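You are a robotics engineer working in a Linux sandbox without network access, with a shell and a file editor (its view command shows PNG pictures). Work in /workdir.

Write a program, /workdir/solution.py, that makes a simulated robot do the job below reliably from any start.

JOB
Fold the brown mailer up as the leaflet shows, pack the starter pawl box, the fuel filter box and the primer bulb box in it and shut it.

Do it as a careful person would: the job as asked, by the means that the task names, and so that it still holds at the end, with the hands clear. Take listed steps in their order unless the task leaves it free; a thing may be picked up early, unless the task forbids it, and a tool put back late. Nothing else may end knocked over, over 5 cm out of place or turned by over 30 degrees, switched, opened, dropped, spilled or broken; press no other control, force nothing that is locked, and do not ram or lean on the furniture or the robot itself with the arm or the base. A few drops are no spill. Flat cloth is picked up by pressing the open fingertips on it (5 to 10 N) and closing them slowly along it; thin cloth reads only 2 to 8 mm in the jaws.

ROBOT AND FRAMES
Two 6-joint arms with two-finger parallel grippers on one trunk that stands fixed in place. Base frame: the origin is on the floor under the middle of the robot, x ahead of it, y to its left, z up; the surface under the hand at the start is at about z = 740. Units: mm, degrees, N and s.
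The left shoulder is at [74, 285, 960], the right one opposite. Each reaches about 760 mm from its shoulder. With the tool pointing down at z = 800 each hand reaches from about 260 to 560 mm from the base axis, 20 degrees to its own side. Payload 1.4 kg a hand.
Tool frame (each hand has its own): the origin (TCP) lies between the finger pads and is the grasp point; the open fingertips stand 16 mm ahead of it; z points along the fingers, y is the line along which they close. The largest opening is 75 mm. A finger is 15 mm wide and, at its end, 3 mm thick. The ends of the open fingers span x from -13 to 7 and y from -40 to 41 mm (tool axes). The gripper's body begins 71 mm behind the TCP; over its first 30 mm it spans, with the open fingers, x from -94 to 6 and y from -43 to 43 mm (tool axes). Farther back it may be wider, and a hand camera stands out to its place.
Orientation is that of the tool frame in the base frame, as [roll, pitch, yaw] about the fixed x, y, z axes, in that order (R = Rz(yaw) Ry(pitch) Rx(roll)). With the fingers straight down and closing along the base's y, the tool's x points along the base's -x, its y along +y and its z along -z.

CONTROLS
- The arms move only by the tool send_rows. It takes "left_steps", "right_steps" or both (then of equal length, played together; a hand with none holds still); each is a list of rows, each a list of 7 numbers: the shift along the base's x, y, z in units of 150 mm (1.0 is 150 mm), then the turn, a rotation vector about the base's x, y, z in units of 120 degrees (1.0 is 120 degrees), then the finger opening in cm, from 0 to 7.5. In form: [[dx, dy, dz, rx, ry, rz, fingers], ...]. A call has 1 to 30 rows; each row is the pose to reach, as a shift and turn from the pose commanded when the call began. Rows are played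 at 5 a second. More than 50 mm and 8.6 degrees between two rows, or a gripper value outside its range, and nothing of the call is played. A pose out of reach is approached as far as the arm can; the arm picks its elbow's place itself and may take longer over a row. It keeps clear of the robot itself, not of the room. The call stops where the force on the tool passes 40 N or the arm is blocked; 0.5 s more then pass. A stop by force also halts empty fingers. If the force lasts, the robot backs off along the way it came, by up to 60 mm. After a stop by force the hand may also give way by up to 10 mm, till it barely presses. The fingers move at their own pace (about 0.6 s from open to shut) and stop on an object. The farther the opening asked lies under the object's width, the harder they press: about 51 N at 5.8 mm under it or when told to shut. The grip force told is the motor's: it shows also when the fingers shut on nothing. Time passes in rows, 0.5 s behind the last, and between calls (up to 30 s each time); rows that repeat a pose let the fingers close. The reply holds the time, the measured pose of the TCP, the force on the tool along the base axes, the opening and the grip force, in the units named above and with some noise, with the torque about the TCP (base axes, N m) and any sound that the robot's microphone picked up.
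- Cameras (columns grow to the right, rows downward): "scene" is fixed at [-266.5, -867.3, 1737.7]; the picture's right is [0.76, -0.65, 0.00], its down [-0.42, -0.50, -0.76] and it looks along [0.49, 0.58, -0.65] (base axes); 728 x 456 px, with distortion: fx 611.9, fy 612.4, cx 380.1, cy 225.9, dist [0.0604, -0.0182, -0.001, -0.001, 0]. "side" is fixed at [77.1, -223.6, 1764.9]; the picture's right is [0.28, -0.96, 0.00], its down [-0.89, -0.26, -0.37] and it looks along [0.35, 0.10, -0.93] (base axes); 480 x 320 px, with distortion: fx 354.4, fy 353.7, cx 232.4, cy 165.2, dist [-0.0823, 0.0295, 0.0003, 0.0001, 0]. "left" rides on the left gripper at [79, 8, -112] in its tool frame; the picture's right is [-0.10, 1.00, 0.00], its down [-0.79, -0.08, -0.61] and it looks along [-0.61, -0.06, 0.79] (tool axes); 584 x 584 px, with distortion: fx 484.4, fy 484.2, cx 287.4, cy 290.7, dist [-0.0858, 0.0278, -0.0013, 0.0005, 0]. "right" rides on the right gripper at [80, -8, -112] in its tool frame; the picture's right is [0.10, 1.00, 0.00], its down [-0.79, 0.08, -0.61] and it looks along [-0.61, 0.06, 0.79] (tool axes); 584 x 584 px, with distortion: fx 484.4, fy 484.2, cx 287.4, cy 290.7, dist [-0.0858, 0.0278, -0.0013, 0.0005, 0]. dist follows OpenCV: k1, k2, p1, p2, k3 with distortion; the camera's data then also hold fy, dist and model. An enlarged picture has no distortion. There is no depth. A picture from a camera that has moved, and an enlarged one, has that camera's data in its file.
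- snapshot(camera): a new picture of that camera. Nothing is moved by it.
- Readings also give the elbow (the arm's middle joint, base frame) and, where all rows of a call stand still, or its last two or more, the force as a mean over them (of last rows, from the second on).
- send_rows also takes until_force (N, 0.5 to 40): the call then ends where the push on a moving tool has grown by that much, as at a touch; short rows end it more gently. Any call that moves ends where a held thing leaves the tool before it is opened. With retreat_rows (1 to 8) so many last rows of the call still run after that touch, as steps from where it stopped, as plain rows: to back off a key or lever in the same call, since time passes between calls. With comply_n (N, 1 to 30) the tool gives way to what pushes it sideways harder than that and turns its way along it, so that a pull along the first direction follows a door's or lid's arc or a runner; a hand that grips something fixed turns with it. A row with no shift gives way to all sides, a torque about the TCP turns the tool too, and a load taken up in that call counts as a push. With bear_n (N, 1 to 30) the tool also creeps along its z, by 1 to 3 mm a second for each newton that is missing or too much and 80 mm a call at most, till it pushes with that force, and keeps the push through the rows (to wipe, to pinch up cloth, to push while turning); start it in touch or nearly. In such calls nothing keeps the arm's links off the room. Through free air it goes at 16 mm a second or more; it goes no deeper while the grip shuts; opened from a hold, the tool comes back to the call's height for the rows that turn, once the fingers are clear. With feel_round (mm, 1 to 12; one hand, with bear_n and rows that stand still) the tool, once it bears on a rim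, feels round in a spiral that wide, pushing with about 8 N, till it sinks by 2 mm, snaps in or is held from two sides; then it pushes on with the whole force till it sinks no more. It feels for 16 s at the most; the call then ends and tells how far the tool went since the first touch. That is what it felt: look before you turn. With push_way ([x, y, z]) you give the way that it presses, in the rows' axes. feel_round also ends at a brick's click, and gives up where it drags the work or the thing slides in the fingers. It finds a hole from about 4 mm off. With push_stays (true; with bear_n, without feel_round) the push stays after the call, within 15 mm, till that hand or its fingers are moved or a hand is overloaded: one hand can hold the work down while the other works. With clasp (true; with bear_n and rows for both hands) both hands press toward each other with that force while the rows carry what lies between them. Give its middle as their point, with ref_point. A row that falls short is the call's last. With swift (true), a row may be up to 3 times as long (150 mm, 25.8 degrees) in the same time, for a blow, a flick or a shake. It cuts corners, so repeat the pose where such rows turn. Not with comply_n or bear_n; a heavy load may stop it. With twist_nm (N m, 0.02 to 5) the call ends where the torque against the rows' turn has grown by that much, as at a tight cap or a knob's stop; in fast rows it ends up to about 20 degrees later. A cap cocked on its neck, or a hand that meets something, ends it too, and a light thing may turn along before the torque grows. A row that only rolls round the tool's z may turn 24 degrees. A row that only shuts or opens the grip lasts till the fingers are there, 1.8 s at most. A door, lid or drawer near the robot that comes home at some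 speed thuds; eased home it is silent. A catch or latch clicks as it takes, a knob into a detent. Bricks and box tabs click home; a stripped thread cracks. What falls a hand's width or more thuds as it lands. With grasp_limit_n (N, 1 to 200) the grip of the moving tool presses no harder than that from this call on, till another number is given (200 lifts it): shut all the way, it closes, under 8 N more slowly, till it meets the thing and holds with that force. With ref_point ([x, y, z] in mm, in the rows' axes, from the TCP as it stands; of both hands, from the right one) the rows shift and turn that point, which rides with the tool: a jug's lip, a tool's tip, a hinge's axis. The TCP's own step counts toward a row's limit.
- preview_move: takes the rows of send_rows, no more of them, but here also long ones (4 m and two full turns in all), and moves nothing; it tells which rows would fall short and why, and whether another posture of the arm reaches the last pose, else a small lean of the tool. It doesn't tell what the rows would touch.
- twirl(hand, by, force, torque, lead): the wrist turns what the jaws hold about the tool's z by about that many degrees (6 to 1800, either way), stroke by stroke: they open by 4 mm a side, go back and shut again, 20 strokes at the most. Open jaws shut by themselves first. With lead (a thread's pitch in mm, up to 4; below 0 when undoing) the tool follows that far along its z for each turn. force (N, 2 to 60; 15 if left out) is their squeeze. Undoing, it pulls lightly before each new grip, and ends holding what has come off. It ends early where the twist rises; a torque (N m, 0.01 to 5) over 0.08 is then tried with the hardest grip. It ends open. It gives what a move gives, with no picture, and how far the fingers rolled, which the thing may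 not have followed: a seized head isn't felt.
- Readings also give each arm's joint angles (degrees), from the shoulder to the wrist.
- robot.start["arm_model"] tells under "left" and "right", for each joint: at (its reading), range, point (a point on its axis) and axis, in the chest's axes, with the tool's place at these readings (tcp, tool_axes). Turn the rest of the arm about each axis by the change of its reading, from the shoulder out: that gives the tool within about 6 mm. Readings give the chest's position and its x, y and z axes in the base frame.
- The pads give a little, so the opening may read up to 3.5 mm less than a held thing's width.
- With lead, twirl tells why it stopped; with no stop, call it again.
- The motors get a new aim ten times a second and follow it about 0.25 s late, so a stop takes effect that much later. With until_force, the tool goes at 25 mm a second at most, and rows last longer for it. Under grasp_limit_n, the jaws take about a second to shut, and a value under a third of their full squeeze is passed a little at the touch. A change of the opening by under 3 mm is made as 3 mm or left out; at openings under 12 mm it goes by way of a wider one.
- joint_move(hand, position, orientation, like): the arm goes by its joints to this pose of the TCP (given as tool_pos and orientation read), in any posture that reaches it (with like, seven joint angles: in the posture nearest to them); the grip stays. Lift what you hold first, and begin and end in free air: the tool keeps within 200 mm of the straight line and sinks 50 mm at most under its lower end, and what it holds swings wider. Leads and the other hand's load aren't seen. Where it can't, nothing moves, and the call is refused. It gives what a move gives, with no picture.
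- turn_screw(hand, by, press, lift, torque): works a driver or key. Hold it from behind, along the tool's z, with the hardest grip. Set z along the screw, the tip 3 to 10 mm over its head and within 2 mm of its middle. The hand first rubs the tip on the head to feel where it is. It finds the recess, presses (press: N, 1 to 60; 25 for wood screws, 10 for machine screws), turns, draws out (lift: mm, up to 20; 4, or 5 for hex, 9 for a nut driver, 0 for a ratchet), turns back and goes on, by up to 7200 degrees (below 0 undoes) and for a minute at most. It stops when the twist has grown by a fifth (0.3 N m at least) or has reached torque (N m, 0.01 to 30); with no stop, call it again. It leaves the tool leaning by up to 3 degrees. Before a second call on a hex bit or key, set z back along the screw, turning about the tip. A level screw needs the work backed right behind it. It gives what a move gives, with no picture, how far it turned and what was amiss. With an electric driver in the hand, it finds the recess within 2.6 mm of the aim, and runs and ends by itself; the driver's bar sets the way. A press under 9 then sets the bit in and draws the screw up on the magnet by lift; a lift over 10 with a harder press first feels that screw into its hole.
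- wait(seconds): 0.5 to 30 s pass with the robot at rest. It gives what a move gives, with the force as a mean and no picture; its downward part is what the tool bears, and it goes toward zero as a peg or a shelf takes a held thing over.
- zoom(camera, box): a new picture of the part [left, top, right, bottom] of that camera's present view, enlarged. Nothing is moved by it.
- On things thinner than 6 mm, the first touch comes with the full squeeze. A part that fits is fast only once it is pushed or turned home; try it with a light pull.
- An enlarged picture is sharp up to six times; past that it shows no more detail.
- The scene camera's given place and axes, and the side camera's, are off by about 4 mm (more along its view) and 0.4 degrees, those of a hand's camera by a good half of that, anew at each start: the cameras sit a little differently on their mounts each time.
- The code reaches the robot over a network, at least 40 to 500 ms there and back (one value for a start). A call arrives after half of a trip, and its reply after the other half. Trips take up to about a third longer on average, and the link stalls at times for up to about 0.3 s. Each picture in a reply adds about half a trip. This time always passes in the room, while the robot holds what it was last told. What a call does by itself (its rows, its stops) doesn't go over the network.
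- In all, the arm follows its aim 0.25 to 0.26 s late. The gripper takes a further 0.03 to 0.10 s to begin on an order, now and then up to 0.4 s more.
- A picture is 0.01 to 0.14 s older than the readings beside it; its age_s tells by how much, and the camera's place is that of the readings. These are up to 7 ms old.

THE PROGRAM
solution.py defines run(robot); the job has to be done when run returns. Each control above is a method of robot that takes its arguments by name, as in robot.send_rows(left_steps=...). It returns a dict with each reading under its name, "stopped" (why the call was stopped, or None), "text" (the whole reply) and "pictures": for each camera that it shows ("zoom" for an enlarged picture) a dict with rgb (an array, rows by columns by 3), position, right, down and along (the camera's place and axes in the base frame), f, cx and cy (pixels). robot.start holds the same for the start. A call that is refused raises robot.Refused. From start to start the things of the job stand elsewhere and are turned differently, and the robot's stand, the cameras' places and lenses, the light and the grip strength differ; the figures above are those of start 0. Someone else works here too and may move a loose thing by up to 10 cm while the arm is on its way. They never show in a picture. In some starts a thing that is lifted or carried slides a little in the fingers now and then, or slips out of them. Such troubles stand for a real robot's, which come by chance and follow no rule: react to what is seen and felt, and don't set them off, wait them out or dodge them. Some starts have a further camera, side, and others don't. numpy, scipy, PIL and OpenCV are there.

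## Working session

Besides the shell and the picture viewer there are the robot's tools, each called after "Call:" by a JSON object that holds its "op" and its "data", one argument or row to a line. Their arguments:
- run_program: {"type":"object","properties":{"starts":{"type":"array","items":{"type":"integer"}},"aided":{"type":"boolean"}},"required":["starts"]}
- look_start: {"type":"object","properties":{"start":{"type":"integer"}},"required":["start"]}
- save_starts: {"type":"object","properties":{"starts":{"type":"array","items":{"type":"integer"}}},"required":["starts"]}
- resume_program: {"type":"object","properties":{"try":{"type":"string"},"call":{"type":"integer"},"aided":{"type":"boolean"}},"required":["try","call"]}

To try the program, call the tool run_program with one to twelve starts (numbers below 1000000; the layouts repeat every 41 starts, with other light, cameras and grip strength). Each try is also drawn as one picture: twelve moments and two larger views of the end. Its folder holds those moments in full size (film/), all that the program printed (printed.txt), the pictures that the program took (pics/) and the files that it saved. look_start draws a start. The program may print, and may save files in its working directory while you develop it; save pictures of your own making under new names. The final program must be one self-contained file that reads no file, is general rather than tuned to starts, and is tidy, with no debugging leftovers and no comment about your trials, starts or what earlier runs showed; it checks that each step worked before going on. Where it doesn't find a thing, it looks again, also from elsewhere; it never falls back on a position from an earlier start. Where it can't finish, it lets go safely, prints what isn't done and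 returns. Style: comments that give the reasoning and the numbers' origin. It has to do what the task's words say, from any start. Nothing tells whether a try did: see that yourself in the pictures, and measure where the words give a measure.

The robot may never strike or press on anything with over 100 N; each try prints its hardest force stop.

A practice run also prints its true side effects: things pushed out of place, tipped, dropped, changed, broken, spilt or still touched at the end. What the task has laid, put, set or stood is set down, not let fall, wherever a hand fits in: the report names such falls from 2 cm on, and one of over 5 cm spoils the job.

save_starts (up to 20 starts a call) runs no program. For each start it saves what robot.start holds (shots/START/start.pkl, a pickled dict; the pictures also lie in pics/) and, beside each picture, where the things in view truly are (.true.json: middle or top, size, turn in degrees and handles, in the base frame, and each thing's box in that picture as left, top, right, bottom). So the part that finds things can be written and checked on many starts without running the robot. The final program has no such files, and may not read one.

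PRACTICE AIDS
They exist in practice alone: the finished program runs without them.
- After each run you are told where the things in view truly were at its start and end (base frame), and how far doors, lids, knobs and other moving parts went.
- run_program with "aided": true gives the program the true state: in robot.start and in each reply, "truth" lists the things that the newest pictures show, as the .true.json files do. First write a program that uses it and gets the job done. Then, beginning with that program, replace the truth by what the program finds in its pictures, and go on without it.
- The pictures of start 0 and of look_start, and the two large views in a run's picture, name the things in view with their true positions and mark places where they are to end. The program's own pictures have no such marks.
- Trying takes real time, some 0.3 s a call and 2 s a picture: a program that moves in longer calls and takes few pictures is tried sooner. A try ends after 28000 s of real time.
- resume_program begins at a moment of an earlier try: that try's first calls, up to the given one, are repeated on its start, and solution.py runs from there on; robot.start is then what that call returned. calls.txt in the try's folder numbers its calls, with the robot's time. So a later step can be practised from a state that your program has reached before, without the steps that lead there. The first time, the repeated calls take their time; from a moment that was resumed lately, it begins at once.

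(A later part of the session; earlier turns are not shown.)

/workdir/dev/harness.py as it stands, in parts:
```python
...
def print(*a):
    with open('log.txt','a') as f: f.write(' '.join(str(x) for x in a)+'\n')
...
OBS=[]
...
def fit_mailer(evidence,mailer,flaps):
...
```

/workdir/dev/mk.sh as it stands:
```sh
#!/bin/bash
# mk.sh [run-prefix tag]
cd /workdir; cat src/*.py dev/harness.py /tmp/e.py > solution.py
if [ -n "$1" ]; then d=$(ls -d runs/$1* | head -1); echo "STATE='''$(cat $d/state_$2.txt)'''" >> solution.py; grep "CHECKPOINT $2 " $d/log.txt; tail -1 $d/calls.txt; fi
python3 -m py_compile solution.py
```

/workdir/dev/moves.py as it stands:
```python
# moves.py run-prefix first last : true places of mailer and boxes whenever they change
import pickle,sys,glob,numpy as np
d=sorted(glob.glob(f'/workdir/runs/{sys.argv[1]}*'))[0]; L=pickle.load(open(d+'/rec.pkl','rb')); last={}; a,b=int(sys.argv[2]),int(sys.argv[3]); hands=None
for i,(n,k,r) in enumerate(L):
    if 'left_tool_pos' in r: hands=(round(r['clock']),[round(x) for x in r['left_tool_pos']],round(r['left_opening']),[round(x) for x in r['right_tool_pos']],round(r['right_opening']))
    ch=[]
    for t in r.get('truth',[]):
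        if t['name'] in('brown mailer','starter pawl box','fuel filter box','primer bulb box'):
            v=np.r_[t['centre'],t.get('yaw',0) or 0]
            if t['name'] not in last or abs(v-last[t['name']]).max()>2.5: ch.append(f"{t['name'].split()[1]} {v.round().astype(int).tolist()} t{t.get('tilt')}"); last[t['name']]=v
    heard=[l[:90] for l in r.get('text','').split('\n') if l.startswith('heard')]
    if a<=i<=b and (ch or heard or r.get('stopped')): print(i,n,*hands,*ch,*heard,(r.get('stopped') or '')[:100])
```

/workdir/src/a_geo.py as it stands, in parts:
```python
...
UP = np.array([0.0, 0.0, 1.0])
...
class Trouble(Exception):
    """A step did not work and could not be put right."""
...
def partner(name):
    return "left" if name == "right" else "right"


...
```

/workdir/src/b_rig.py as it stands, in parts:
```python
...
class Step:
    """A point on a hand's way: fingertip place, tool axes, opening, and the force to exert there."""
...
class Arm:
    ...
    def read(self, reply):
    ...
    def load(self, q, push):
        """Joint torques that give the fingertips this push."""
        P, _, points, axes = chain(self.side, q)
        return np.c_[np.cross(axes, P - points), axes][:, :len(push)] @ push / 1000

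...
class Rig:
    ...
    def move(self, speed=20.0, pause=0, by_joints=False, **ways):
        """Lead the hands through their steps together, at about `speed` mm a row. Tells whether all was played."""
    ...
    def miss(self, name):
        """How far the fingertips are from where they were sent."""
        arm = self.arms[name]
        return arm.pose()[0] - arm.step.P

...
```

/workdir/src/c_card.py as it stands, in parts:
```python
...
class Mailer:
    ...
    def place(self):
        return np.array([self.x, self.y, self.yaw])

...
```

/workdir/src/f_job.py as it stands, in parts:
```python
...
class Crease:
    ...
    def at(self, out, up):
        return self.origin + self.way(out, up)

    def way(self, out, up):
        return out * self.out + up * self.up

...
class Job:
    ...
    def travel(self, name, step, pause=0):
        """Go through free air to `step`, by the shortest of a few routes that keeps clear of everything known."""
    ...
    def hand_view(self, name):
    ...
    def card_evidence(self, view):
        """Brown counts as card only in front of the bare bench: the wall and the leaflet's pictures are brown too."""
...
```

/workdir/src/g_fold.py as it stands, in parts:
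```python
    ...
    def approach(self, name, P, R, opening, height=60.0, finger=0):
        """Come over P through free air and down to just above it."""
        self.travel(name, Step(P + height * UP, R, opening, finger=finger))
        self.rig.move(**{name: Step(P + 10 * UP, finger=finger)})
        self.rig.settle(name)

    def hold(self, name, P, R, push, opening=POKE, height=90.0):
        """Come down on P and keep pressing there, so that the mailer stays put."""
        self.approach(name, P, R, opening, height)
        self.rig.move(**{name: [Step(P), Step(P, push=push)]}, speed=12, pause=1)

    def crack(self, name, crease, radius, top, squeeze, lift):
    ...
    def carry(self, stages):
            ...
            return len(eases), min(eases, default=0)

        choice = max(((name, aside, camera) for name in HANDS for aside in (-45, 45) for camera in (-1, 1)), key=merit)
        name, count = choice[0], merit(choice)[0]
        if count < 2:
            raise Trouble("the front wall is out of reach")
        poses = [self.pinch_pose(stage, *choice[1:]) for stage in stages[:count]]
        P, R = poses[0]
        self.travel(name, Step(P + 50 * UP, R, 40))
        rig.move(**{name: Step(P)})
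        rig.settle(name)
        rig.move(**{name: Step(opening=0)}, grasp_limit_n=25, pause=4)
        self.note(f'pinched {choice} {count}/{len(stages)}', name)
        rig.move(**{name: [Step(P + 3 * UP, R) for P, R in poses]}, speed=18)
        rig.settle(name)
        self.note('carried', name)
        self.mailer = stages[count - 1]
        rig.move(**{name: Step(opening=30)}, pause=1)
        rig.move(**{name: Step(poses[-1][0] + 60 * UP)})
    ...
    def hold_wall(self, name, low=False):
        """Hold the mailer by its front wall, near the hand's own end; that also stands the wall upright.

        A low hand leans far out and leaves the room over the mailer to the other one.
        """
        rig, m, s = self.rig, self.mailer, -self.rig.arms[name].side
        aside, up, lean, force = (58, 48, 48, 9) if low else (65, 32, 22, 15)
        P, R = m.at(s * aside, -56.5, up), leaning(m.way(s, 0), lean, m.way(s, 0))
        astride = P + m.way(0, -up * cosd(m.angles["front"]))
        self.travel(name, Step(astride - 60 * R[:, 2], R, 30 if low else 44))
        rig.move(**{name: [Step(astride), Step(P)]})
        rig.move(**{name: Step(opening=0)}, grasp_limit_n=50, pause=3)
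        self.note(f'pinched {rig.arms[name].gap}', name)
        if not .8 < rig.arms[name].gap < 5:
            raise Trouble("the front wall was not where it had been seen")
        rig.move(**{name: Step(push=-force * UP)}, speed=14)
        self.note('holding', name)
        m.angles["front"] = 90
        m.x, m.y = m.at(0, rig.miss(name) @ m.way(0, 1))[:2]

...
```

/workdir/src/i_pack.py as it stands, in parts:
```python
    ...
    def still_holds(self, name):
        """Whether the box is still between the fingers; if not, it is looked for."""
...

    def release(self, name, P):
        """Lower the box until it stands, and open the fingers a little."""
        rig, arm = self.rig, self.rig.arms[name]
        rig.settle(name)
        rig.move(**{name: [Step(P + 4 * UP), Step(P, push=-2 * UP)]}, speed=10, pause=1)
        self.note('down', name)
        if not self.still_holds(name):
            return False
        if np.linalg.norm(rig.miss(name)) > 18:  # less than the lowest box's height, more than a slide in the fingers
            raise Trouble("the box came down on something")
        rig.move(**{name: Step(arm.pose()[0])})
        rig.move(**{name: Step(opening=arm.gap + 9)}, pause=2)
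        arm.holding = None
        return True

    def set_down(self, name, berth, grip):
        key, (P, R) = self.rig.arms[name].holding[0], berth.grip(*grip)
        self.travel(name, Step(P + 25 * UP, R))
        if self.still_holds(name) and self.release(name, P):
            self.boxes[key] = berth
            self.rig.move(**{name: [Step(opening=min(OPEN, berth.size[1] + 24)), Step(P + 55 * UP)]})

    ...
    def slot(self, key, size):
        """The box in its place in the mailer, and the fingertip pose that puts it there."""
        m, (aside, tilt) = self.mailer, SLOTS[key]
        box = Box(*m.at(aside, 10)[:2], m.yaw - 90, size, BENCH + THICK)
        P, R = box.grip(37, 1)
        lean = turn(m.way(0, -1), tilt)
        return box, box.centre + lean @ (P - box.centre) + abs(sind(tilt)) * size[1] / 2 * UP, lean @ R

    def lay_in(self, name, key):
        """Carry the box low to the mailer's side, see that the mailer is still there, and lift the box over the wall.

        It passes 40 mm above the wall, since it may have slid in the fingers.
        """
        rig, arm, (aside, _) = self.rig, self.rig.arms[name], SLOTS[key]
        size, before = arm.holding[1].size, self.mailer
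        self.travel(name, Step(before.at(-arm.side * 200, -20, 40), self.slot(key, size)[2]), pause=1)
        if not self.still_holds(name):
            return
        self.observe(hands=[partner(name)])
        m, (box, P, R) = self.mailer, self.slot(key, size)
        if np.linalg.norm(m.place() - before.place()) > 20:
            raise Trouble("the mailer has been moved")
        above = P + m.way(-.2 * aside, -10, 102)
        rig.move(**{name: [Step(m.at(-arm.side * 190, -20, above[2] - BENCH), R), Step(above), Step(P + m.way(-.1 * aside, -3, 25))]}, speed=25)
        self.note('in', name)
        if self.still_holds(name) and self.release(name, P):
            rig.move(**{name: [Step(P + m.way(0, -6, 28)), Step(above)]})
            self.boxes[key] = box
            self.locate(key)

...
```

Call:
{"op": "run_program", "data": {
  "starts": [48,52,54,56,59,60],
  "aided": true
}}

```text
start 48: the program ran to its end; ended at 977 s after 541 calls; force stops 0; side effects: none; picture: runs/090_start48/film.png
truly, at the start (base frame, mm): brown mailer middle [443.0, 27.0, 741.0], turned -122.0 degrees; starter pawl box middle [673.0, 148.0, 751.0], turned -107.0 degrees; brown mailer inside top [446.0, 25.0, 743.0], turned -122.0 degrees; fuel filter box middle [668.0, 280.0, 752.0], turned 132.0 degrees; primer bulb box middle [401.0, -428.0, 750.0], turned -128.0 degrees; brown mailer right inner wall middle [337.0, -142.0, 741.0], turned to 0.0 degrees (shut 90.0, open 0.0); brown mailer right wall top middle [355.0, -113.0, 741.0], turned to 0.0 degrees (shut 90.0, open 0.0); brown mailer right outer wall middle [374.0, -83.0, 741.0], turned to -0.0 degrees (shut 90.0, open 0.0); brown mailer right front ear middle [306.0, -29.0, 741.0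], turned to -0.0 degrees (shut 90.0, open 0.0); brown mailer right back ear middle [453.0, -121.0, 741.0], turned to 0.0 degrees (shut 90.0, open 0.0); brown mailer front wall middle [368.0, 74.0, 741.0], turned to 0.0 degrees (shut 90.0, open 0.0); brown mailer left front ear middle [433.0, 175.0, 741.0], turned to -0.0 degrees (shut 90.0, open 0.0); brown mailer back wall middle [518.0, -20.0, 741.0], turned to -0.0 degrees (shut 90.0, open 0.0); brown mailer right lid wing middle [532.0, -159.0, 741.0], turned to 0.0 degrees (shut 90.0, open 0.0); brown mailer left outer wall middle [512.0, 137.0, 741.0], turned to -0.0 degrees (shut 90.0, open 0.0); brown mailer left wall top middle [530.0, 167.0, 741.0], turned to 0.0 degrees (shut 90.0, open 0.0)
truly, at the end (base frame, mm): brown mailer middle [397.0, -1.0, 741.0], turned -90.0 degrees; starter pawl box middle [404.0, 57.0, 754.0], turned 180.0 degrees; brown mailer inside top [401.0, -1.0, 743.0], turned -90.0 degrees; fuel filter box middle [404.0, 9.0, 755.0], turned 180.0 degrees; primer bulb box middle [405.0, -55.0, 753.0], turned -179.0 degrees; brown mailer right wall top middle [397.0, -96.0, 805.0], turned to 87.2 degrees (shut 90.0, open 0.0); brown mailer left wall top middle [396.0, 95.0, 804.0], turned to 93.5 degrees (shut 90.0, open 0.0); brown mailer right lid wing middle [398.0, -88.0, 779.0], turned to 89.1 degrees (shut 90.0, open 0.0); brown mailer right outer wall middle [397.0, -99.0, 773.0], turned to 89.6 degrees (shut 90.0, open 0.0); brown mailer right front ear middle [365.0, -96.0, 772.0], turned to 89.5 degrees (shut 90.0, open 0.0); brown mailer left lid wing middle [397.0, 87.0, 779.0], turned to 89.0 degrees (shut 90.0, open 0.0); brown mailer left outer wall middle [396.0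, 98.0, 773.0], turned to 89.6 degrees (shut 90.0, open 0.0); brown mailer left front ear middle [364.0, 94.0, 772.0], turned to 89.5 degrees (shut 90.0, open 0.0); brown mailer right inner wall middle [397.0, -92.0, 774.0], turned to 92.1 degrees (shut 90.0, open 0.0); brown mailer left inner wall middle [396.0, 91.0, 773.0], turned to 85.9 degrees (shut 90.0, open 0.0); brown mailer left back ear middle [427.0, 95.0, 771.0], turned to 89.5 degrees (shut 90.0, open 0.0)
truly, parts that move: brown mailer right inner wall turns from 90 (shut) to 0 (open) degrees: 0 at the start, 0 to 104.7 on the way, 92.1 at the end; brown mailer right wall top turns from 90 (shut) to 0 (open) degrees: 0 at the start, 0 to 99 on the way, 87.2 at the end; brown mailer right outer wall turns from 90 (shut) to 0 (open) degrees: -0 at the start, -0 to 90.4 on the way, 89.6 at the end; brown mailer right front ear turns from 90 (shut) to 0 (open) degrees: -0 at the start, -25 to 167.6 on the way, 89.5 at the end; brown mailer right back ear turns from 90 (shut) to 0 (open) degrees: 0 at the start, -27.8 to 151.4 on the way, 89.5 at the end; brown mailer front wall turns from 90 (shut) to 0 (open) degrees: 0 at the start, 0 to 147.1 on the way, 89.3 at the end; brown mailer left front ear turns from 90 (shut) to 0 (open) degrees: -0 at the start, -24.8 to 168.5 on the way, 89.5 at the end; brown mailer back wall turns from 90 (shut) to 0 (open) degrees: -0 at the start, -0 to 148.1 on the way, 91 at the end

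start 52: the program ran to its end; ended at 1117 s after 518 calls; force stops 0; side effects: none; picture: runs/090_start52/film.png
truly, at the start (base frame, mm): brown mailer middle [428.0, -149.0, 741.0], turned -49.0 degrees; starter pawl box middle [504.0, 232.0, 751.0], turned -22.0 degrees; brown mailer inside top [431.0, -146.0, 743.0], turned -49.0 degrees; fuel filter box middle [690.0, 108.0, 752.0], turned 56.0 degrees; primer bulb box middle [656.0, -369.0, 750.0], turned 124.0 degrees; brown mailer front wall middle [362.0, -206.0, 741.0], turned to 0.0 degrees (shut 90.0, open 0.0); brown mailer left front ear middle [284.0, -115.0, 741.0], turned to -0.0 degrees (shut 90.0, open 0.0); brown mailer right front ear middle [441.0, -296.0, 741.0], turned to -0.0 degrees (shut 90.0, open 0.0); brown mailer left outer wall middle [343.0, -50.0, 741.0], turned to -0.0 degrees (shut 90.0, open 0.0); brown mailer right outer wall middle [513.0, -247.0, 741.0], turned to -0.0 degrees (shut 90.0, open 0.0); brown mailer left wall top middle [320.0, -24.0, 741.0], turned to 0.0 degrees (shut 90.0, open 0.0); brown mailer right wall top middle [536.0, -273.0, 741.0], turned to 0.0 degrees (shut 90.0, open 0.0); brown mailer back wall middle [495.0, -91.0, 741.0], turned to -0.0 degrees (shut 90.0, open 0.0); brown mailer left inner wall middle [298.0, 2.0, 741.0], turned to 0.0 degrees (shut 90.0, open 0.0); brown mailer right inner wall middle [558.0, -299.0, 741.0], turned to 0.0 degrees (shut 90.0, open 0.0); brown mailer left back ear middle [415.0, -1.0, 741.0], turned to 0.0 degrees (shut 90.0, open 0.0)
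truly, at the end (base frame, mm): brown mailer middle [398.0, -1.0, 741.0], turned -88.0 degrees; starter pawl box middle [402.0, 55.0, 754.0], turned 2.0 degrees; brown mailer inside top [402.0, -1.0, 743.0], turned -88.0 degrees; fuel filter box middle [406.0, 9.0, 755.0], turned 2.0 degrees; primer bulb box middle [405.0, -54.0, 753.0], turned -177.0 degrees; brown mailer left wall top middle [394.0, 94.0, 804.0], turned to 93.6 degrees (shut 90.0, open 0.0); brown mailer right wall top middle [401.0, -96.0, 804.0], turned to 92.7 degrees (shut 90.0, open 0.0); brown mailer left lid wing middle [396.0, 86.0, 779.0], turned to 89.0 degrees (shut 90.0, open 0.0); brown mailer left outer wall middle [394.0, 98.0, 773.0], turned to 89.6 degrees (shut 90.0, open 0.0); brown mailer right lid wing middle [402.0, -88.0, 779.0], turned to 89.0 degrees (shut 90.0, open 0.0); brown mailer right outer wall middle [401.0, -99.0, 773.0], turned to 89.6 degrees (shut 90.0, open 0.0); brown mailer right front ear middle [369.0, -97.0, 772.0], turned to 89.5 degrees (shut 90.0, open 0.0); brown mailer left front ear middle [362.0, 93.0, 772.0], turned to 89.5 degrees (shut 90.0, open 0.0); brown mailer left inner wall middle [394.0, 90.0, 773.0], turned to 85.7 degrees (shut 90.0, open 0.0); brown mailer right inner wall middle [401.0, -92.0, 773.0], turned to 86.7 degrees (shut 90.0, open 0.0); brown mailer left back ear middle [425.0, 95.0, 771.0], turned to 89.5 degrees (shut 90.0, open 0.0)
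truly, parts that move: brown mailer front wall turns from 90 (shut) to 0 (open) degrees: 0 at the start, 0 to 148.6 on the way, 89.3 at the end; brown mailer left front ear turns from 90 (shut) to 0 (open) degrees: -0 at the start, -28.5 to 169 on the way, 89.5 at the end; brown mailer right front ear turns from 90 (shut) to 0 (open) degrees: -0 at the start, -28.5 to 167.1 on the way, 89.5 at the end; brown mailer left outer wall turns from 90 (shut) to 0 (open) degrees: -0 at the start, -0 to 90.4 on the way, 89.6 at the end; brown mailer right outer wall turns from 90 (shut) to 0 (open) degrees: -0 at the start, -0 to 90.4 on the way, 89.6 at the end; brown mailer left wall top turns from 90 (shut) to 0 (open) degrees: 0 at the start, 0 to 99.2 on the way, 93.6 at the end; brown mailer right wall top turns from 90 (shut) to 0 (open) degrees: 0 at the start, 0 to 98 on the way, 92.7 at the end; brown mailer back wall turns from 90 (shut) to 0 (open) degrees: -0 at the start, -0 to 146.1 on the way, 91.1 at the end

start 54: the program ran to its end; ended at 912 s after 547 calls; force stops 0; side effects: none; picture: runs/090_start54/film.png
truly, at the start (base frame, mm): brown mailer middle [468.0, -19.0, 741.0], turned 152.0 degrees; starter pawl box middle [395.0, 284.0, 751.0], turned -44.0 degrees; brown mailer inside top [466.0, -23.0, 743.0], turned 152.0 degrees; fuel filter box middle [686.0, 136.0, 752.0], turned 36.0 degrees; primer bulb box middle [471.0, -382.0, 750.0], turned 39.0 degrees; brown mailer right lid wing middle [288.0, -121.0, 741.0], turned to 0.0 degrees (shut 90.0, open 0.0); brown mailer right inner wall middle [293.0, 75.0, 741.0], turned to -0.0 degrees (shut 90.0, open 0.0); brown mailer right wall top middle [323.0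, 59.0, 741.0], turned to -0.0 degrees (shut 90.0, open 0.0); brown mailer right back ear middle [322.0, -39.0, 741.0], turned to 0.0 degrees (shut 90.0, open 0.0); brown mailer lid middle [385.0, -173.0, 741.0], turned to -0.0 degrees (shut 90.0, open 0.0); brown mailer right outer wall middle [354.0, 42.0, 741.0], turned to -0.0 degrees (shut 90.0, open 0.0); brown mailer right front ear middle [404.0, 114.0, 741.0], turned to -0.0 degrees (shut 90.0, open 0.0); brown mailer back wall middle [426.0, -97.0, 741.0], turned to -0.0 degrees (shut 90.0, open 0.0); brown mailer tuck flap middle [346.0, -246.0, 741.0], turned to -0.0 degrees (shut 90.0, open 0.0); brown mailer left lid wing middle [482.0, -226.0, 741.0], turned to 0.0 degrees (shut 90.0, open 0.0); brown mailer front wall middle [510.0, 58.0, 741.0], turned to 0.0 degrees (shut 90.0, open 0.0)
truly, at the end (base frame, mm): brown mailer middle [389.0, -7.0, 741.0], turned -90.0 degrees; starter pawl box middle [397.0, 54.0, 754.0], turned 1.0 degrees; brown mailer inside top [393.0, -7.0, 743.0], turned -90.0 degrees; fuel filter box middle [400.0, 7.0, 755.0], turned 1.0 degrees; primer bulb box middle [398.0, -60.0, 753.0], turned 1.0 degrees; brown mailer right wall top middle [390.0, -102.0, 804.0], turned to 91.8 degrees (shut 90.0, open 0.0); brown mailer left wall top middle [388.0, 88.0, 804.0], turned to 93.6 degrees (shut 90.0, open 0.0); brown mailer right lid wing middle [391.0, -94.0, 779.0], turned to 89.0 degrees (shut 90.0, open 0.0); brown mailer right outer wall middle [390.0, -106.0, 773.0], turned to 89.6 degrees (shut 90.0, open 0.0); brown mailer right inner wall middle [390.0, -98.0, 773.0], turned to 87.5 degrees (shut 90.0, open 0.0); brown mailer left outer wall middle [388.0, 92.0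, 773.0], turned to 89.6 degrees (shut 90.0, open 0.0); brown mailer left lid wing middle [390.0, 80.0, 779.0], turned to 89.2 degrees (shut 90.0, open 0.0); brown mailer left front ear middle [357.0, 88.0, 772.0], turned to 89.5 degrees (shut 90.0, open 0.0); brown mailer right back ear middle [421.0, -102.0, 771.0], turned to 89.5 degrees (shut 90.0, open 0.0); brown mailer left inner wall middle [389.0, 84.0, 773.0], turned to 85.8 degrees (shut 90.0, open 0.0); brown mailer left back ear middle [419.0, 88.0, 771.0], turned to 89.5 degrees (shut 90.0, open 0.0)
truly, parts that move: brown mailer right lid wing turns from 90 (shut) to 0 (open) degrees: 0 at the start, -0.6 to 167 on the way, 89 at the end; brown mailer right inner wall turns from 90 (shut) to 0 (open) degrees: -0 at the start, -0 to 111.6 on the way, 87.5 at the end; brown mailer right wall top turns from 90 (shut) to 0 (open) degrees: -0 at the start, -0 to 98.5 on the way, 91.8 at the end; brown mailer right back ear turns from 90 (shut) to 0 (open) degrees: 0 at the start, -27.8 to 149.1 on the way, 89.5 at the end; brown mailer lid turns from 90 (shut) to 0 (open) degrees: -0 at the start, -15.7 to 91.3 on the way, 91.3 at the end; brown mailer right outer wall turns from 90 (shut) to 0 (open) degrees: -0 at the start, -0 to 90.4 on the way, 89.6 at the end; brown mailer right front ear turns from 90 (shut) to 0 (open) degrees: -0 at the start, -22 to 163.9 on the way, 89.5 at the end; brown mailer back wall turns from 90 (shut) to 0 (open) degrees: -0 at the start, -0 to 148 on the way, 91.1 at the end

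start 56: the program ran to its end; ended at 1070 s after 517 calls; force stops 0; side effects: none; picture: runs/090_start56/film.png
truly, at the start (base frame, mm): brown mailer middle [431.0, -254.0, 741.0], turned 39.0 degrees; starter pawl box middle [351.0, 125.0, 751.0], turned -63.0 degrees; brown mailer inside top [428.0, -251.0, 743.0], turned 39.0 degrees; fuel filter box middle [488.0, 141.0, 752.0], turned 70.0 degrees; primer bulb box middle [435.0, -601.0, 750.0], turned -74.0 degrees; brown mailer tuck flap middle [270.0, -53.0, 741.0], turned to -0.0 degrees (shut 90.0, open 0.0); brown mailer lid middle [322.0, -117.0, 741.0], turned to -0.0 degrees (shut 90.0, open 0.0); brown mailer right lid wing middle [408.0, -48.0, 741.0], turned to 0.0 degrees (shut 90.0, open 0.0); brown mailer left back ear middle [283.0, -261.0, 741.0], turned to 0.0 degrees (shut 90.0, open 0.0); brown mailer left lid wing middle [236.0, -186.0, 741.0], turned to 0.0 degrees (shut 90.0, open 0.0); brown mailer left outer wall middle [329.0, -335.0, 741.0], turned to -0.0 degrees (shut 90.0, open 0.0); brown mailer left wall top middle [302.0, -357.0, 741.0], turned to 0.0 degrees (shut 90.0, open 0.0); brown mailer left inner wall middle [275.0, -378.0, 741.0], turned to 0.0 degrees (shut 90.0, open 0.0); brown mailer back wall middle [376.0, -185.0, 741.0], turned to -0.0 degrees (shut 90.0, open 0.0); brown mailer right back ear middle [470.0, -111.0, 741.0], turned to 0.0 degrees (shut 90.0, open 0.0); brown mailer left front ear middle [391.0, -396.0, 741.0], turned to -0.0 degrees (shut 90.0, open 0.0)
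truly, at the end (base frame, mm): brown mailer middle [378.0, -2.0, 741.0], turned -91.0 degrees; starter pawl box middle [386.0, 56.0, 754.0], turned -2.0 degrees; brown mailer inside top [382.0, -2.0, 743.0], turned -91.0 degrees; fuel filter box middle [382.0, 9.0, 755.0], turned 179.0 degrees; primer bulb box middle [386.0, -56.0, 753.0], turned -1.0 degrees; brown mailer right wall top middle [375.0, -97.0, 805.0], turned to 87.0 degrees (shut 90.0, open 0.0); brown mailer left wall top middle [380.0, 93.0, 804.0], turned to 93.6 degrees (shut 90.0, open 0.0); brown mailer right lid wing middle [377.0, -90.0, 779.0], turned to 89.2 degrees (shut 90.0, open 0.0); brown mailer right outer wall middle [375.0, -101.0, 773.0], turned to 89.6 degrees (shut 90.0, open 0.0); brown mailer right inner wall middle [376.0, -94.0, 774.0], turned to 92.3 degrees (shut 90.0, open 0.0); brown mailer left outer wall middle [380.0, 96.0, 773.0], turned to 89.6 degrees (shut 90.0, open 0.0); brown mailer left lid wing middle [381.0, 84.0, 779.0], turned to 90.7 degrees (shut 90.0, open 0.0); brown mailer right front ear middle [344.0, -97.0, 772.0], turned to 89.5 degrees (shut 90.0, open 0.0); brown mailer left front ear middle [348.0, 94.0, 772.0], turned to 89.5 degrees (shut 90.0, open 0.0); brown mailer right back ear middle [406.0, -98.0, 771.0], turned to 89.5 degrees (shut 90.0, open 0.0); brown mailer left inner wall middle [380.0, 89.0, 773.0], turned to 85.7 degrees (shut 90.0, open 0.0)
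truly, parts that move: brown mailer tuck flap turns from 90 (shut) to 0 (open) degrees: -0 at the start, -1.3 to 124.6 on the way, 88.1 at the end; brown mailer lid turns from 90 (shut) to 0 (open) degrees: -0 at the start, -14.6 to 91.5 on the way, 91.5 at the end; brown mailer right lid wing turns from 90 (shut) to 0 (open) degrees: 0 at the start, 0 to 169 on the way, 89.2 at the end; brown mailer left back ear turns from 90 (shut) to 0 (open) degrees: 0 at the start, -18.2 to 151.7 on the way, 89.5 at the end; brown mailer left lid wing turns from 90 (shut) to 0 (open) degrees: 0 at the start, 0 to 166.7 on the way, 90.7 at the end; brown mailer left outer wall turns from 90 (shut) to 0 (open) degrees: -0 at the start, -0 to 90.4 on the way, 89.6 at the end; brown mailer left wall top turns from 90 (shut) to 0 (open) degrees: 0 at the start, 0 to 99.2 on the way, 93.6 at the end; brown mailer left inner wall turns from 90 (shut) to 0 (open) degrees: 0 at the start, 0 to 109.5 on the way, 85.7 at the end

start 59: the program ran to its end; ended at 948 s after 535 calls; force stops 0; side effects: none; picture: runs/090_start59/film.png
truly, at the start (base frame, mm): brown mailer middle [348.0, -12.0, 741.0], turned -135.0 degrees; starter pawl box middle [457.0, 363.0, 751.0], turned 74.0 degrees; brown mailer inside top [351.0, -15.0, 743.0], turned -135.0 degrees; fuel filter box middle [422.0, 223.0, 752.0], turned 72.0 degrees; primer bulb box middle [389.0, -325.0, 750.0], turned 36.0 degrees; brown mailer right back ear middle [326.0, -158.0, 741.0], turned to 0.0 degrees (shut 90.0, open 0.0); brown mailer right outer wall middle [257.0, -104.0, 741.0], turned to -0.0 degrees (shut 90.0, open 0.0); brown mailer right wall top middle [232.0, -129.0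, 741.0], turned to 0.0 degrees (shut 90.0, open 0.0); brown mailer left front ear middle [371.0, 134.0, 741.0], turned to -0.0 degrees (shut 90.0, open 0.0); brown mailer right inner wall middle [208.0, -154.0, 741.0], turned to 0.0 degrees (shut 90.0, open 0.0); brown mailer back wall middle [411.0, -74.0, 741.0], turned to -0.0 degrees (shut 90.0, open 0.0); brown mailer right lid wing middle [395.0, -213.0, 741.0], turned to 0.0 degrees (shut 90.0, open 0.0); brown mailer right front ear middle [202.0, -36.0, 741.0], turned to -0.0 degrees (shut 90.0, open 0.0); brown mailer lid middle [472.0, -134.0, 741.0], turned to -0.0 degrees (shut 90.0, open 0.0); brown mailer left wall top middle [464.0, 105.0, 741.0], turned to 0.0 degrees (shut 90.0, open 0.0); brown mailer left outer wall middle [439.0, 81.0, 741.0], turned to -0.0 degrees (shut 90.0, open 0.0)
truly, at the end (base frame, mm): brown mailer middle [392.0, -4.0, 741.0], turned -89.0 degrees; brown mailer inside top [396.0, -4.0, 743.0], turned -89.0 degrees; fuel filter box middle [401.0, 10.0, 755.0], turned -180.0 degrees; primer bulb box middle [400.0, -58.0, 753.0], turned 1.0 degrees; brown mailer left wall top middle [390.0, 91.0, 804.0], turned to 93.4 degrees (shut 90.0, open 0.0); brown mailer right wall top middle [393.0, -99.0, 804.0], turned to 92.9 degrees (shut 90.0, open 0.0); brown mailer left lid wing middle [391.0, 83.0, 779.0], turned to 89.0 degrees (shut 90.0, open 0.0); brown mailer left outer wall middle [390.0, 94.0, 773.0], turned to 89.6 degrees (shut 90.0, open 0.0); brown mailer right lid wing middle [394.0, -91.0, 779.0], turned to 89.0 degrees (shut 90.0, open 0.0); brown mailer right outer wall middle [393.0, -103.0, 773.0], turned to 89.6 degrees (shut 90.0, open 0.0); brown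 mailer left front ear middle [358.0, 91.0, 772.0], turned to 89.5 degrees (shut 90.0, open 0.0); brown mailer left inner wall middle [390.0, 87.0, 773.0], turned to 85.9 degrees (shut 90.0, open 0.0); brown mailer right front ear middle [361.0, -100.0, 772.0], turned to 89.5 degrees (shut 90.0, open 0.0); brown mailer right inner wall middle [393.0, -95.0, 773.0], turned to 86.4 degrees (shut 90.0, open 0.0); brown mailer left back ear middle [421.0, 92.0, 771.0], turned to 89.5 degrees (shut 90.0, open 0.0); brown mailer right back ear middle [424.0, -99.0, 771.0], turned to 89.5 degrees (shut 90.0, open 0.0)
truly, parts that move: brown mailer right back ear turns from 90 (shut) to 0 (open) degrees: 0 at the start, -19.1 to 152.1 on the way, 89.5 at the end; brown mailer right outer wall turns from 90 (shut) to 0 (open) degrees: -0 at the start, -0 to 90.4 on the way, 89.6 at the end; brown mailer right wall top turns from 90 (shut) to 0 (open) degrees: 0 at the start, 0 to 94.9 on the way, 92.9 at the end; brown mailer left front ear turns from 90 (shut) to 0 (open) degrees: -0 at the start, -34.7 to 164.5 on the way, 89.5 at the end; brown mailer right inner wall turns from 90 (shut) to 0 (open) degrees: 0 at the start, 0 to 111.4 on the way, 86.4 at the end; brown mailer back wall turns from 90 (shut) to 0 (open) degrees: -0 at the start, -0 to 144.6 on the way, 91 at the end; brown mailer right lid wing turns from 90 (shut) to 0 (open) degrees: 0 at the start, 0 to 164.8 on the way, 89 at the end; brown mailer right front ear turns from 90 (shut) to 0 (open) degrees: -0 at the start, -34.7 to 167 on the way, 89.5 at the end

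start 60: the program ran to its end; ended at 957 s after 533 calls; force stops 0; side effects: none; picture: runs/090_start60/film.png
truly, at the start (base frame, mm): brown mailer middle [396.0, 21.0, 741.0], turned -69.0 degrees; starter pawl box middle [591.0, 289.0, 751.0], turned 116.0 degrees; brown mailer inside top [400.0, 22.0, 743.0], turned -69.0 degrees; fuel filter box middle [448.0, 266.0, 752.0], turned 152.0 degrees; primer bulb box middle [363.0, -325.0, 750.0], turned 146.0 degrees; brown mailer right front ear middle [357.0, -122.0, 741.0], turned to -0.0 degrees (shut 90.0, open 0.0); brown mailer front wall middle [314.0, -10.0, 741.0], turned to 0.0 degrees (shut 90.0, open 0.0); brown mailer right outer wall middle [442.0, -101.0, 741.0], turned to -0.0 degrees (shut 90.0, open 0.0); brown mailer right wall top middle [454.0, -133.0, 741.0], turned to 0.0 degrees (shut 90.0, open 0.0); brown mailer right inner wall middle [466.0, -165.0, 741.0], turned to 0.0 degrees (shut 90.0, open 0.0); brown mailer right back ear middle [519.0, -61.0, 741.0], turned to 0.0 degrees (shut 90.0, open 0.0); brown mailer left front ear middle [273.0, 103.0, 741.0], turned to -0.0 degrees (shut 90.0, open 0.0); brown mailer back wall middle [478.0, 52.0, 741.0], turned to -0.0 degrees (shut 90.0, open 0.0); brown mailer left outer wall middle [350.0, 143.0, 741.0], turned to -0.0 degrees (shut 90.0, open 0.0); brown mailer left wall top middle [338.0, 175.0, 741.0], turned to 0.0 degrees (shut 90.0, open 0.0); brown mailer right lid wing middle [598.0, -20.0, 741.0], turned to 0.0 degrees (shut 90.0, open 0.0)
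truly, at the end (base frame, mm): brown mailer middle [407.0, -12.0, 741.0], turned -90.0 degrees; starter pawl box middle [415.0, 46.0, 754.0], turned -180.0 degrees; brown mailer inside top [411.0, -12.0, 743.0], turned -90.0 degrees; fuel filter box middle [416.0, -2.0, 755.0], turned -180.0 degrees; primer bulb box middle [414.0, -64.0, 753.0], turned -178.0 degrees; brown mailer right wall top middle [407.0, -107.0, 804.0], turned to 91.2 degrees (shut 90.0, open 0.0); brown mailer left wall top middle [407.0, 84.0, 804.0], turned to 92.5 degrees (shut 90.0, open 0.0); brown mailer right lid wing middle [408.0, -99.0, 779.0], turned to 89.0 degrees (shut 90.0, open 0.0); brown mailer right outer wall middle [407.0, -110.0, 773.0], turned to 89.6 degrees (shut 90.0, open 0.0); brown mailer right inner wall middle [407.0, -103.0, 773.0], turned to 88.2 degrees (shut 90.0, open 0.0); brown mailer left outer wall middle [407.0, 87.0, 773.0], turned to 89.6 degrees (shut 90.0, open 0.0); brown mailer left lid wing middle [407.0, 76.0, 779.0], turned to 89.0 degrees (shut 90.0, open 0.0); brown mailer left front ear middle [375.0, 84.0, 772.0], turned to 89.5 degrees (shut 90.0, open 0.0); brown mailer left inner wall middle [407.0, 80.0, 773.0], turned to 86.9 degrees (shut 90.0, open 0.0); brown mailer right back ear middle [438.0, -107.0, 771.0], turned to 89.5 degrees (shut 90.0, open 0.0); brown mailer left back ear middle [437.0, 84.0, 771.0], turned to 89.5 degrees (shut 90.0, open 0.0)
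truly, parts that move: brown mailer right front ear turns from 90 (shut) to 0 (open) degrees: -0 at the start, -27.8 to 167.8 on the way, 89.5 at the end; brown mailer front wall turns from 90 (shut) to 0 (open) degrees: 0 at the start, 0 to 148.1 on the way, 89.2 at the end; brown mailer right outer wall turns from 90 (shut) to 0 (open) degrees: -0 at the start, -0 to 90.4 on the way, 89.6 at the end; brown mailer right wall top turns from 90 (shut) to 0 (open) degrees: 0 at the start, 0 to 98.6 on the way, 91.2 at the end; brown mailer right inner wall turns from 90 (shut) to 0 (open) degrees: 0 at the start, 0 to 109.9 on the way, 88.2 at the end; brown mailer right back ear turns from 90 (shut) to 0 (open) degrees: 0 at the start, -27.2 to 152.3 on the way, 89.5 at the end; brown mailer left front ear turns from 90 (shut) to 0 (open) degrees: -0 at the start, -27.7 to 168.5 on the way, 89.5 at the end; brown mailer back wall turns from 90 (shut) to 0 (open) degrees: -0 at the start, -0 to 147.4 on the way, 91.2 at the end
```

```bash
cd /workdir; for s in 48 52 54 56 59 60; do echo "== $s"; grep -E "^(While|FAILED|DONE|slipped|nudge|Traceback)" runs/090_start$s/log.txt | cut -c1-140 | uniq -c | head -12; done; python3 dev/moves.py 090_start48 355 380 | cut -c1-140; echo; python3 dev/moves.py 090_start52 30 110 | grep filter | cut -c1-140; echo;  python3 dev/moves.py 090_start56 350 450 | grep -E "filter" | cut -c1-140
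```

```text
== 48
      1 nudge starter pawl box left [670.9 148.2 751. ] 73.6 [704.  108.4 747. ] [641.4 136.3 747. ] [ 0.7 -0.2 -0.7]
      1 nudge starter pawl box left [668.1 149.2 751. ] 73.9 [701.4 109.5 747. ] [638.5 137.2 747. ] [ 0.7 -0.2 -0.7]
      1 DONE 976.5
== 52
      1 nudge fuel filter box left [682.2 100.7 752. ] 52.7 [713.6  57.6 747. ] [668.4  79.9 747. ] [ 0.7 -0.2 -0.6]
      1 nudge fuel filter box left [678.7 100.8 752. ] 55.0 [708.5  59.2 747. ] [661.5  81.2 747. ] [ 0.7 -0.2 -0.7]
      1 DONE 1115.4
== 54
      1 DONE 911.9
== 56
      1 DONE 1068.3
== 59
      1 DONE 947.4
== 60
      1 DONE 956.0
370 send_rows 700 [359, 90, 764] 10 [336, -74, 784] 2 heard: click, click 

76 send_rows 160 [658, 89, 807] 4 [374, -209, 1038] 75 filter [646, 132, 752, 54] t0 
88 send_rows 184 [635, 126, 778] 35 [374, -210, 1038] 75 filter [642, 133, 765, 54] t4 
89 send_rows 188 [661, 244, 790] 35 [374, -210, 1038] 75 filter [667, 243, 778, 15] t6 
90 send_rows 190 [658, 244, 764] 35 [374, -210, 1038] 75 filter [665, 243, 754, 15] t6 

393 send_rows 827 [559, 360, 778] 33 [366, -212, 1039] 75 filter [561, 358, 773, 146] t1 
394 send_rows 831 [357, 202, 782] 33 [366, -211, 1040] 75 filter [360, 200, 781, -180] t1 
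396 send_rows 836 [392, 16, 783] 33 [366, -212, 1040] 75 filter [393, 9, 781, -180] t1 
398 send_rows 839 [392, 18, 756] 33 [366, -212, 1040] 75 filter [394, 11, 755, 180] t0 
399 send_rows 840 [391, 16, 758] 33 [366, -212, 1040] 75 filter [394, 11, 755, -180] t1 
430 send_rows 911 [332, 76, 786] 2 [407, -94, 880] 2 filter [395, 11, 755, 180] t0 
442 send_rows 931 [332, 76, 786] 2 [432, -58, 869] 12 filter [395, 11, 755, -180] t0 
```

View /workdir/runs/090_start52/film.png

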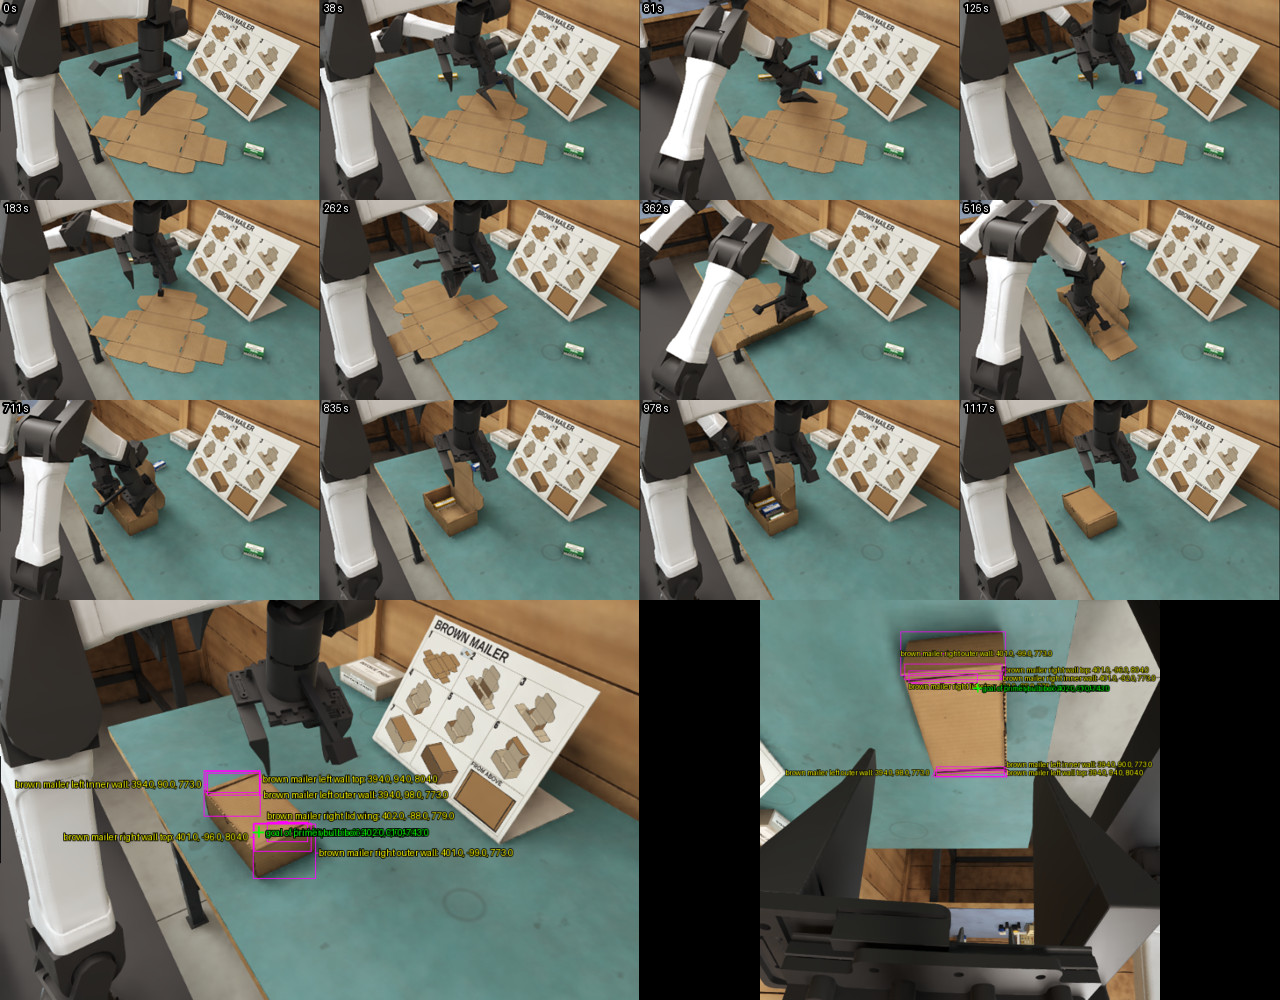

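```bash
cd /workdir && cat > dev/scan.py <<'EOF'
# scan.py run-prefix... : things that moved while no fingertip was near, largest OBS surprises
import pickle,sys,glob,re,numpy as np
for pre in sys.argv[1:]:
  for d in sorted(glob.glob(f'/workdir/runs/{pre}*')):
    try: L=pickle.load(open(d+'/rec.pkl','rb'))
    except Exception: continue
    out=[]
    for l in open(d+'/log.txt'):
        m=re.match(r'OBS (\d+).*moved \[(.*?)\]',l)
        if m:
            v=np.array(m[2].split(),float)
            if np.hypot(*v[:2])>22 or abs(v[2])>7: out.append(f'OBS{m[1]}:{v.round().astype(int).tolist()}')
        m=re.match(r'box (\w+ \w+).*seen \[(.*?)\] (\S+)',l)
        if m:
            v=np.array(m[2].split(),float)
            if np.hypot(*v[:2])>14 or abs(float(m[3]))>12: out.append(f'{m[1]}:{v[:2].round().astype(int).tolist()}')
        if l.startswith(('slipped','While')): out.append(l[:60].strip())
    print(d.split('/')[-1],*out[:7])
EOF
python3 dev/scan.py 087 088 089 090 | cut -c1-230
```

```text
087_start42 OBS91:[1, -34, 19] OBS100:[-1, -10, 10] While folding in the left ears: the frontearL flap stands at While folding the right side wall: a move was stopped: out o OBS322:[-23, -1, 0] While shutting the lid: the left han
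087_start43 While folding in the left ears: the frontearL flap stands at While folding in the right ears: the frontearR flap stands a While shutting the lid: the left hand cannot reach [476.  -3 While shutting the lid: the left ha
087_start45 OBS94:[-50, -34, 21] OBS103:[-19, -9, 8] While folding in the left ears: the frontearL flap stands at fuel filter:[7, 60]
087_start46 OBS87:[-15, -23, 17] OBS96:[-13, -9, 10] While raising the front and back walls: a move was stopped: While raising the front and back walls: a move was stopped: While raising the front and back walls: a move was stoppe
087_start47 OBS94:[-1, -26, -12] OBS103:[28, 8, -17] OBS112:[16, 5, -9] While raising the front and back walls: the left hand cannot While raising the front and back walls: the left hand cannot OBS205:[8, 24, -1] While raising the
087_start49 OBS94:[17, -29, 14] While raising the front and back walls: the right hand canno While raising the front and back walls: the right hand canno OBS200:[6, -26, -1] While raising the front and back walls: the right hand c
087_start51 OBS107:[47, -5, 18] OBS116:[29, 2, 12] OBS125:[23, 3, 10] While raising the front and back walls: the right hand canno While raising the front and back walls: the right hand canno OBS219:[11, -24, 0] While raising the 
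087_start52 starter pawl:[55, -19] OBS81:[7, -14, -13] While folding in the left ears: the frontearL flap stands at While folding in the right ears: the frontearR flap stands a
088_start42 OBS93:[4, -34, 19] OBS102:[-2, -9, 10]
088_start43 While raising the front and back walls: the primer bulb box primer bulb:[-36, 18] While raising the front and back walls: the primer bulb box While raising the front and back walls: the primer bulb box
088_start44 OBS100:[17, -27, -12] OBS109:[10, -27, -13] While raising the front and back walls: a move was stopped: While raising the front and back walls: a move was stopped:
088_start46 OBS90:[-14, -22, 17] OBS99:[-9, -7, 10] slipped starter pawl box [375.3 189.3 786. ] While bending the lid's right wing: the front wall was not w OBS466:[25, -72, 4]
088_start47 starter pawl:[-55, 2] OBS96:[1, -25, -12] OBS105:[29, 8, -18] OBS114:[16, 5, -10] While shutting the lid: a move was stopped: out of reach. While shutting the lid: a move was stopped: out of reach. While shutting the l
088_start48 OBS76:[3, -20, 31] OBS85:[-5, -7, 15] OBS94:[-5, -2, 9] While raising the front and back walls: a move was stopped:
088_start49 OBS91:[22, -31, 15]
088_start50 OBS92:[6, -34, 13]
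088_start51 OBS105:[47, -6, 18] OBS114:[29, 1, 12] OBS123:[23, 3, 9]
088_start53 OBS104:[12, -14, -18] OBS113:[10, -8, -13] OBS122:[10, -6, -10]
089_start43
089_start46 OBS92:[-16, -20, 16] OBS101:[-10, -7, 9]
089_start47 OBS103:[0, -26, -11] OBS112:[26, 8, -16] OBS121:[16, 5, -8]
089_start48 OBS79:[4, -19, 30] OBS88:[-8, -8, 16] OBS97:[-5, -4, 10] While packing the starter pawl box: the starter pawl box cou While packing the starter pawl box: a move was stopped: stop While packing the starter pawl box: the
089_start52 OBS76:[6, -14, -14] While packing the fuel filter box: a move was stopped: stopp While packing the fuel filter box: the fuel filter box could While packing the fuel filter box: the fuel filter box could
089_start54 OBS95:[14, -14, -9]
089_start55 OBS116:[-18, -18, 23] OBS125:[-12, -7, 14] OBS134:[-10, -4, 10]
089_start56 OBS99:[16, -64, 20] OBS108:[10, -22, 6] fuel filter:[76, 26] While packing the fuel filter box: a move was stopped: stopp While packing the fuel filter box: the fuel filter box could While packing the fuel filter box: 
089_start57 OBS77:[-27, 32, -31] OBS86:[-23, 11, -18] OBS95:[-16, 4, -12] slipped starter pawl box [376.4 368.4 834.6] fuel filter:[-3, -14]
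089_start58 OBS96:[-17, -52, 22] OBS105:[-14, -17, 12] OBS114:[-10, -7, 8]
090_start48 OBS103:[1, -20, 30] OBS112:[-8, -8, 15] OBS121:[-5, -2, 9]
090_start52 OBS105:[6, -16, -14]
090_start54 OBS110:[14, -14, -9]
090_start56 OBS101:[18, -64, 22]
090_start59 OBS93:[-19, -14, 17] OBS102:[-11, -5, 10]
090_start60 OBS93:[-3, 26, -30] OBS102:[0, 12, -17] OBS111:[0, 6, -11]
```

```bash
cd /workdir && python3 - <<'EOF'
p='src/f_job.py'; s=open(p).read()
s+='''
    def confirm(self, name):
        """Before a hand touches the mailer, the parked one checks that nobody has moved it meanwhile. Gives what it saw."""
        seen = fit_mailer([self.card_evidence(self.hand_view(partner(name)))], self.mailer, ())
        if np.linalg.norm(seen.place() - self.mailer.place()) > 20:
            raise Trouble("the mailer has been moved")
        return seen
'''
open(p,'w').write(s)
p='src/i_pack.py'; s=open(p).read()
old=s[s.index("        size, before = arm.holding[1].size, self.mailer"):s.index("        above = P + m.way(-.2 * aside")]
new='''        size = arm.holding[1].size
        self.travel(name, Step(self.mailer.at(-arm.side * 200, -20, 40), self.slot(key, size)[2]), pause=1)
        if not self.still_holds(name):
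            return
        m = self.mailer = self.confirm(name)
        box, P, R = self.slot(key, size)
'''
s=s.replace(old,new)
s=s.replace('''    def release(self, name, P):
        """Lower the box until it stands, and open the fingers a little."""''','''    def release(self, name, P, most):
        """Lower the box until it stands, at `most` that far short of P, and open the fingers a little."""''')
s=s.replace("rig.miss(name)) > 18:  # less than the lowest box's height, more than a slide in the fingers","rig.miss(name)) > most:")
s=s.replace("        if self.still_holds(name) and self.release(name, P):\n            self.boxes[key] = berth","        if self.still_holds(name) and self.release(name, P, 18):  # more than a slide in the fingers, less than a box's height\n            self.boxes[key] = berth")
s=s.replace("        if self.still_holds(name) and self.release(name, P):\n            rig.move(**{name: [Step(P + m.way(0, -6, 28)), Step(above)]})",
"        if self.still_holds(name) and self.release(name, P, 32):  # on top of another box it still lies under the lid\n            rig.move(**{name: [Step(arm.step.P + m.way(0, -6, 28)), Step(above)]})")
open(p,'w').write(s)
p='src/g_fold.py'; s=open(p).read()
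s=s.replace('''        self.approach(name, P, R, opening, height)
        self.rig.move(**{name: [Step(P), Step(P, push=push)]}''','''        self.approach(name, P, R, opening, height)
        self.confirm(name)
        self.rig.move(**{name: [Step(P), Step(P, push=push)]}''')
s=s.replace('''        self.travel(name, Step(P + 50 * UP, R, 40))
''','''        self.travel(name, Step(P + 50 * UP, R, 40))
        self.confirm(name)
''')
s=s.replace('''        self.travel(name, Step(astride - 60 * R[:, 2], R, 30 if low else 44))
''','''        self.travel(name, Step(astride - 60 * R[:, 2], R, 30 if low else 44))
        self.confirm(name)
''')
open(p,'w').write(s)
EOF
grep -n "confirm\|self.release" src/*.py | cut -c1-150; dev/mk.sh
```

```text
src/f_job.py:263:    def confirm(self, name):
src/g_fold.py:13:        self.confirm(name)
src/g_fold.py:168:        self.confirm(name)
src/g_fold.py:199:        self.confirm(name)
src/i_pack.py:193:        if self.still_holds(name) and self.release(name, P, 18):  # more than a slide in the fingers, less than a box's height
src/i_pack.py:232:        m = self.mailer = self.confirm(name)
src/i_pack.py:237:        if self.still_holds(name) and self.release(name, P, 32):  # on top of another box it still lies under the lid
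```

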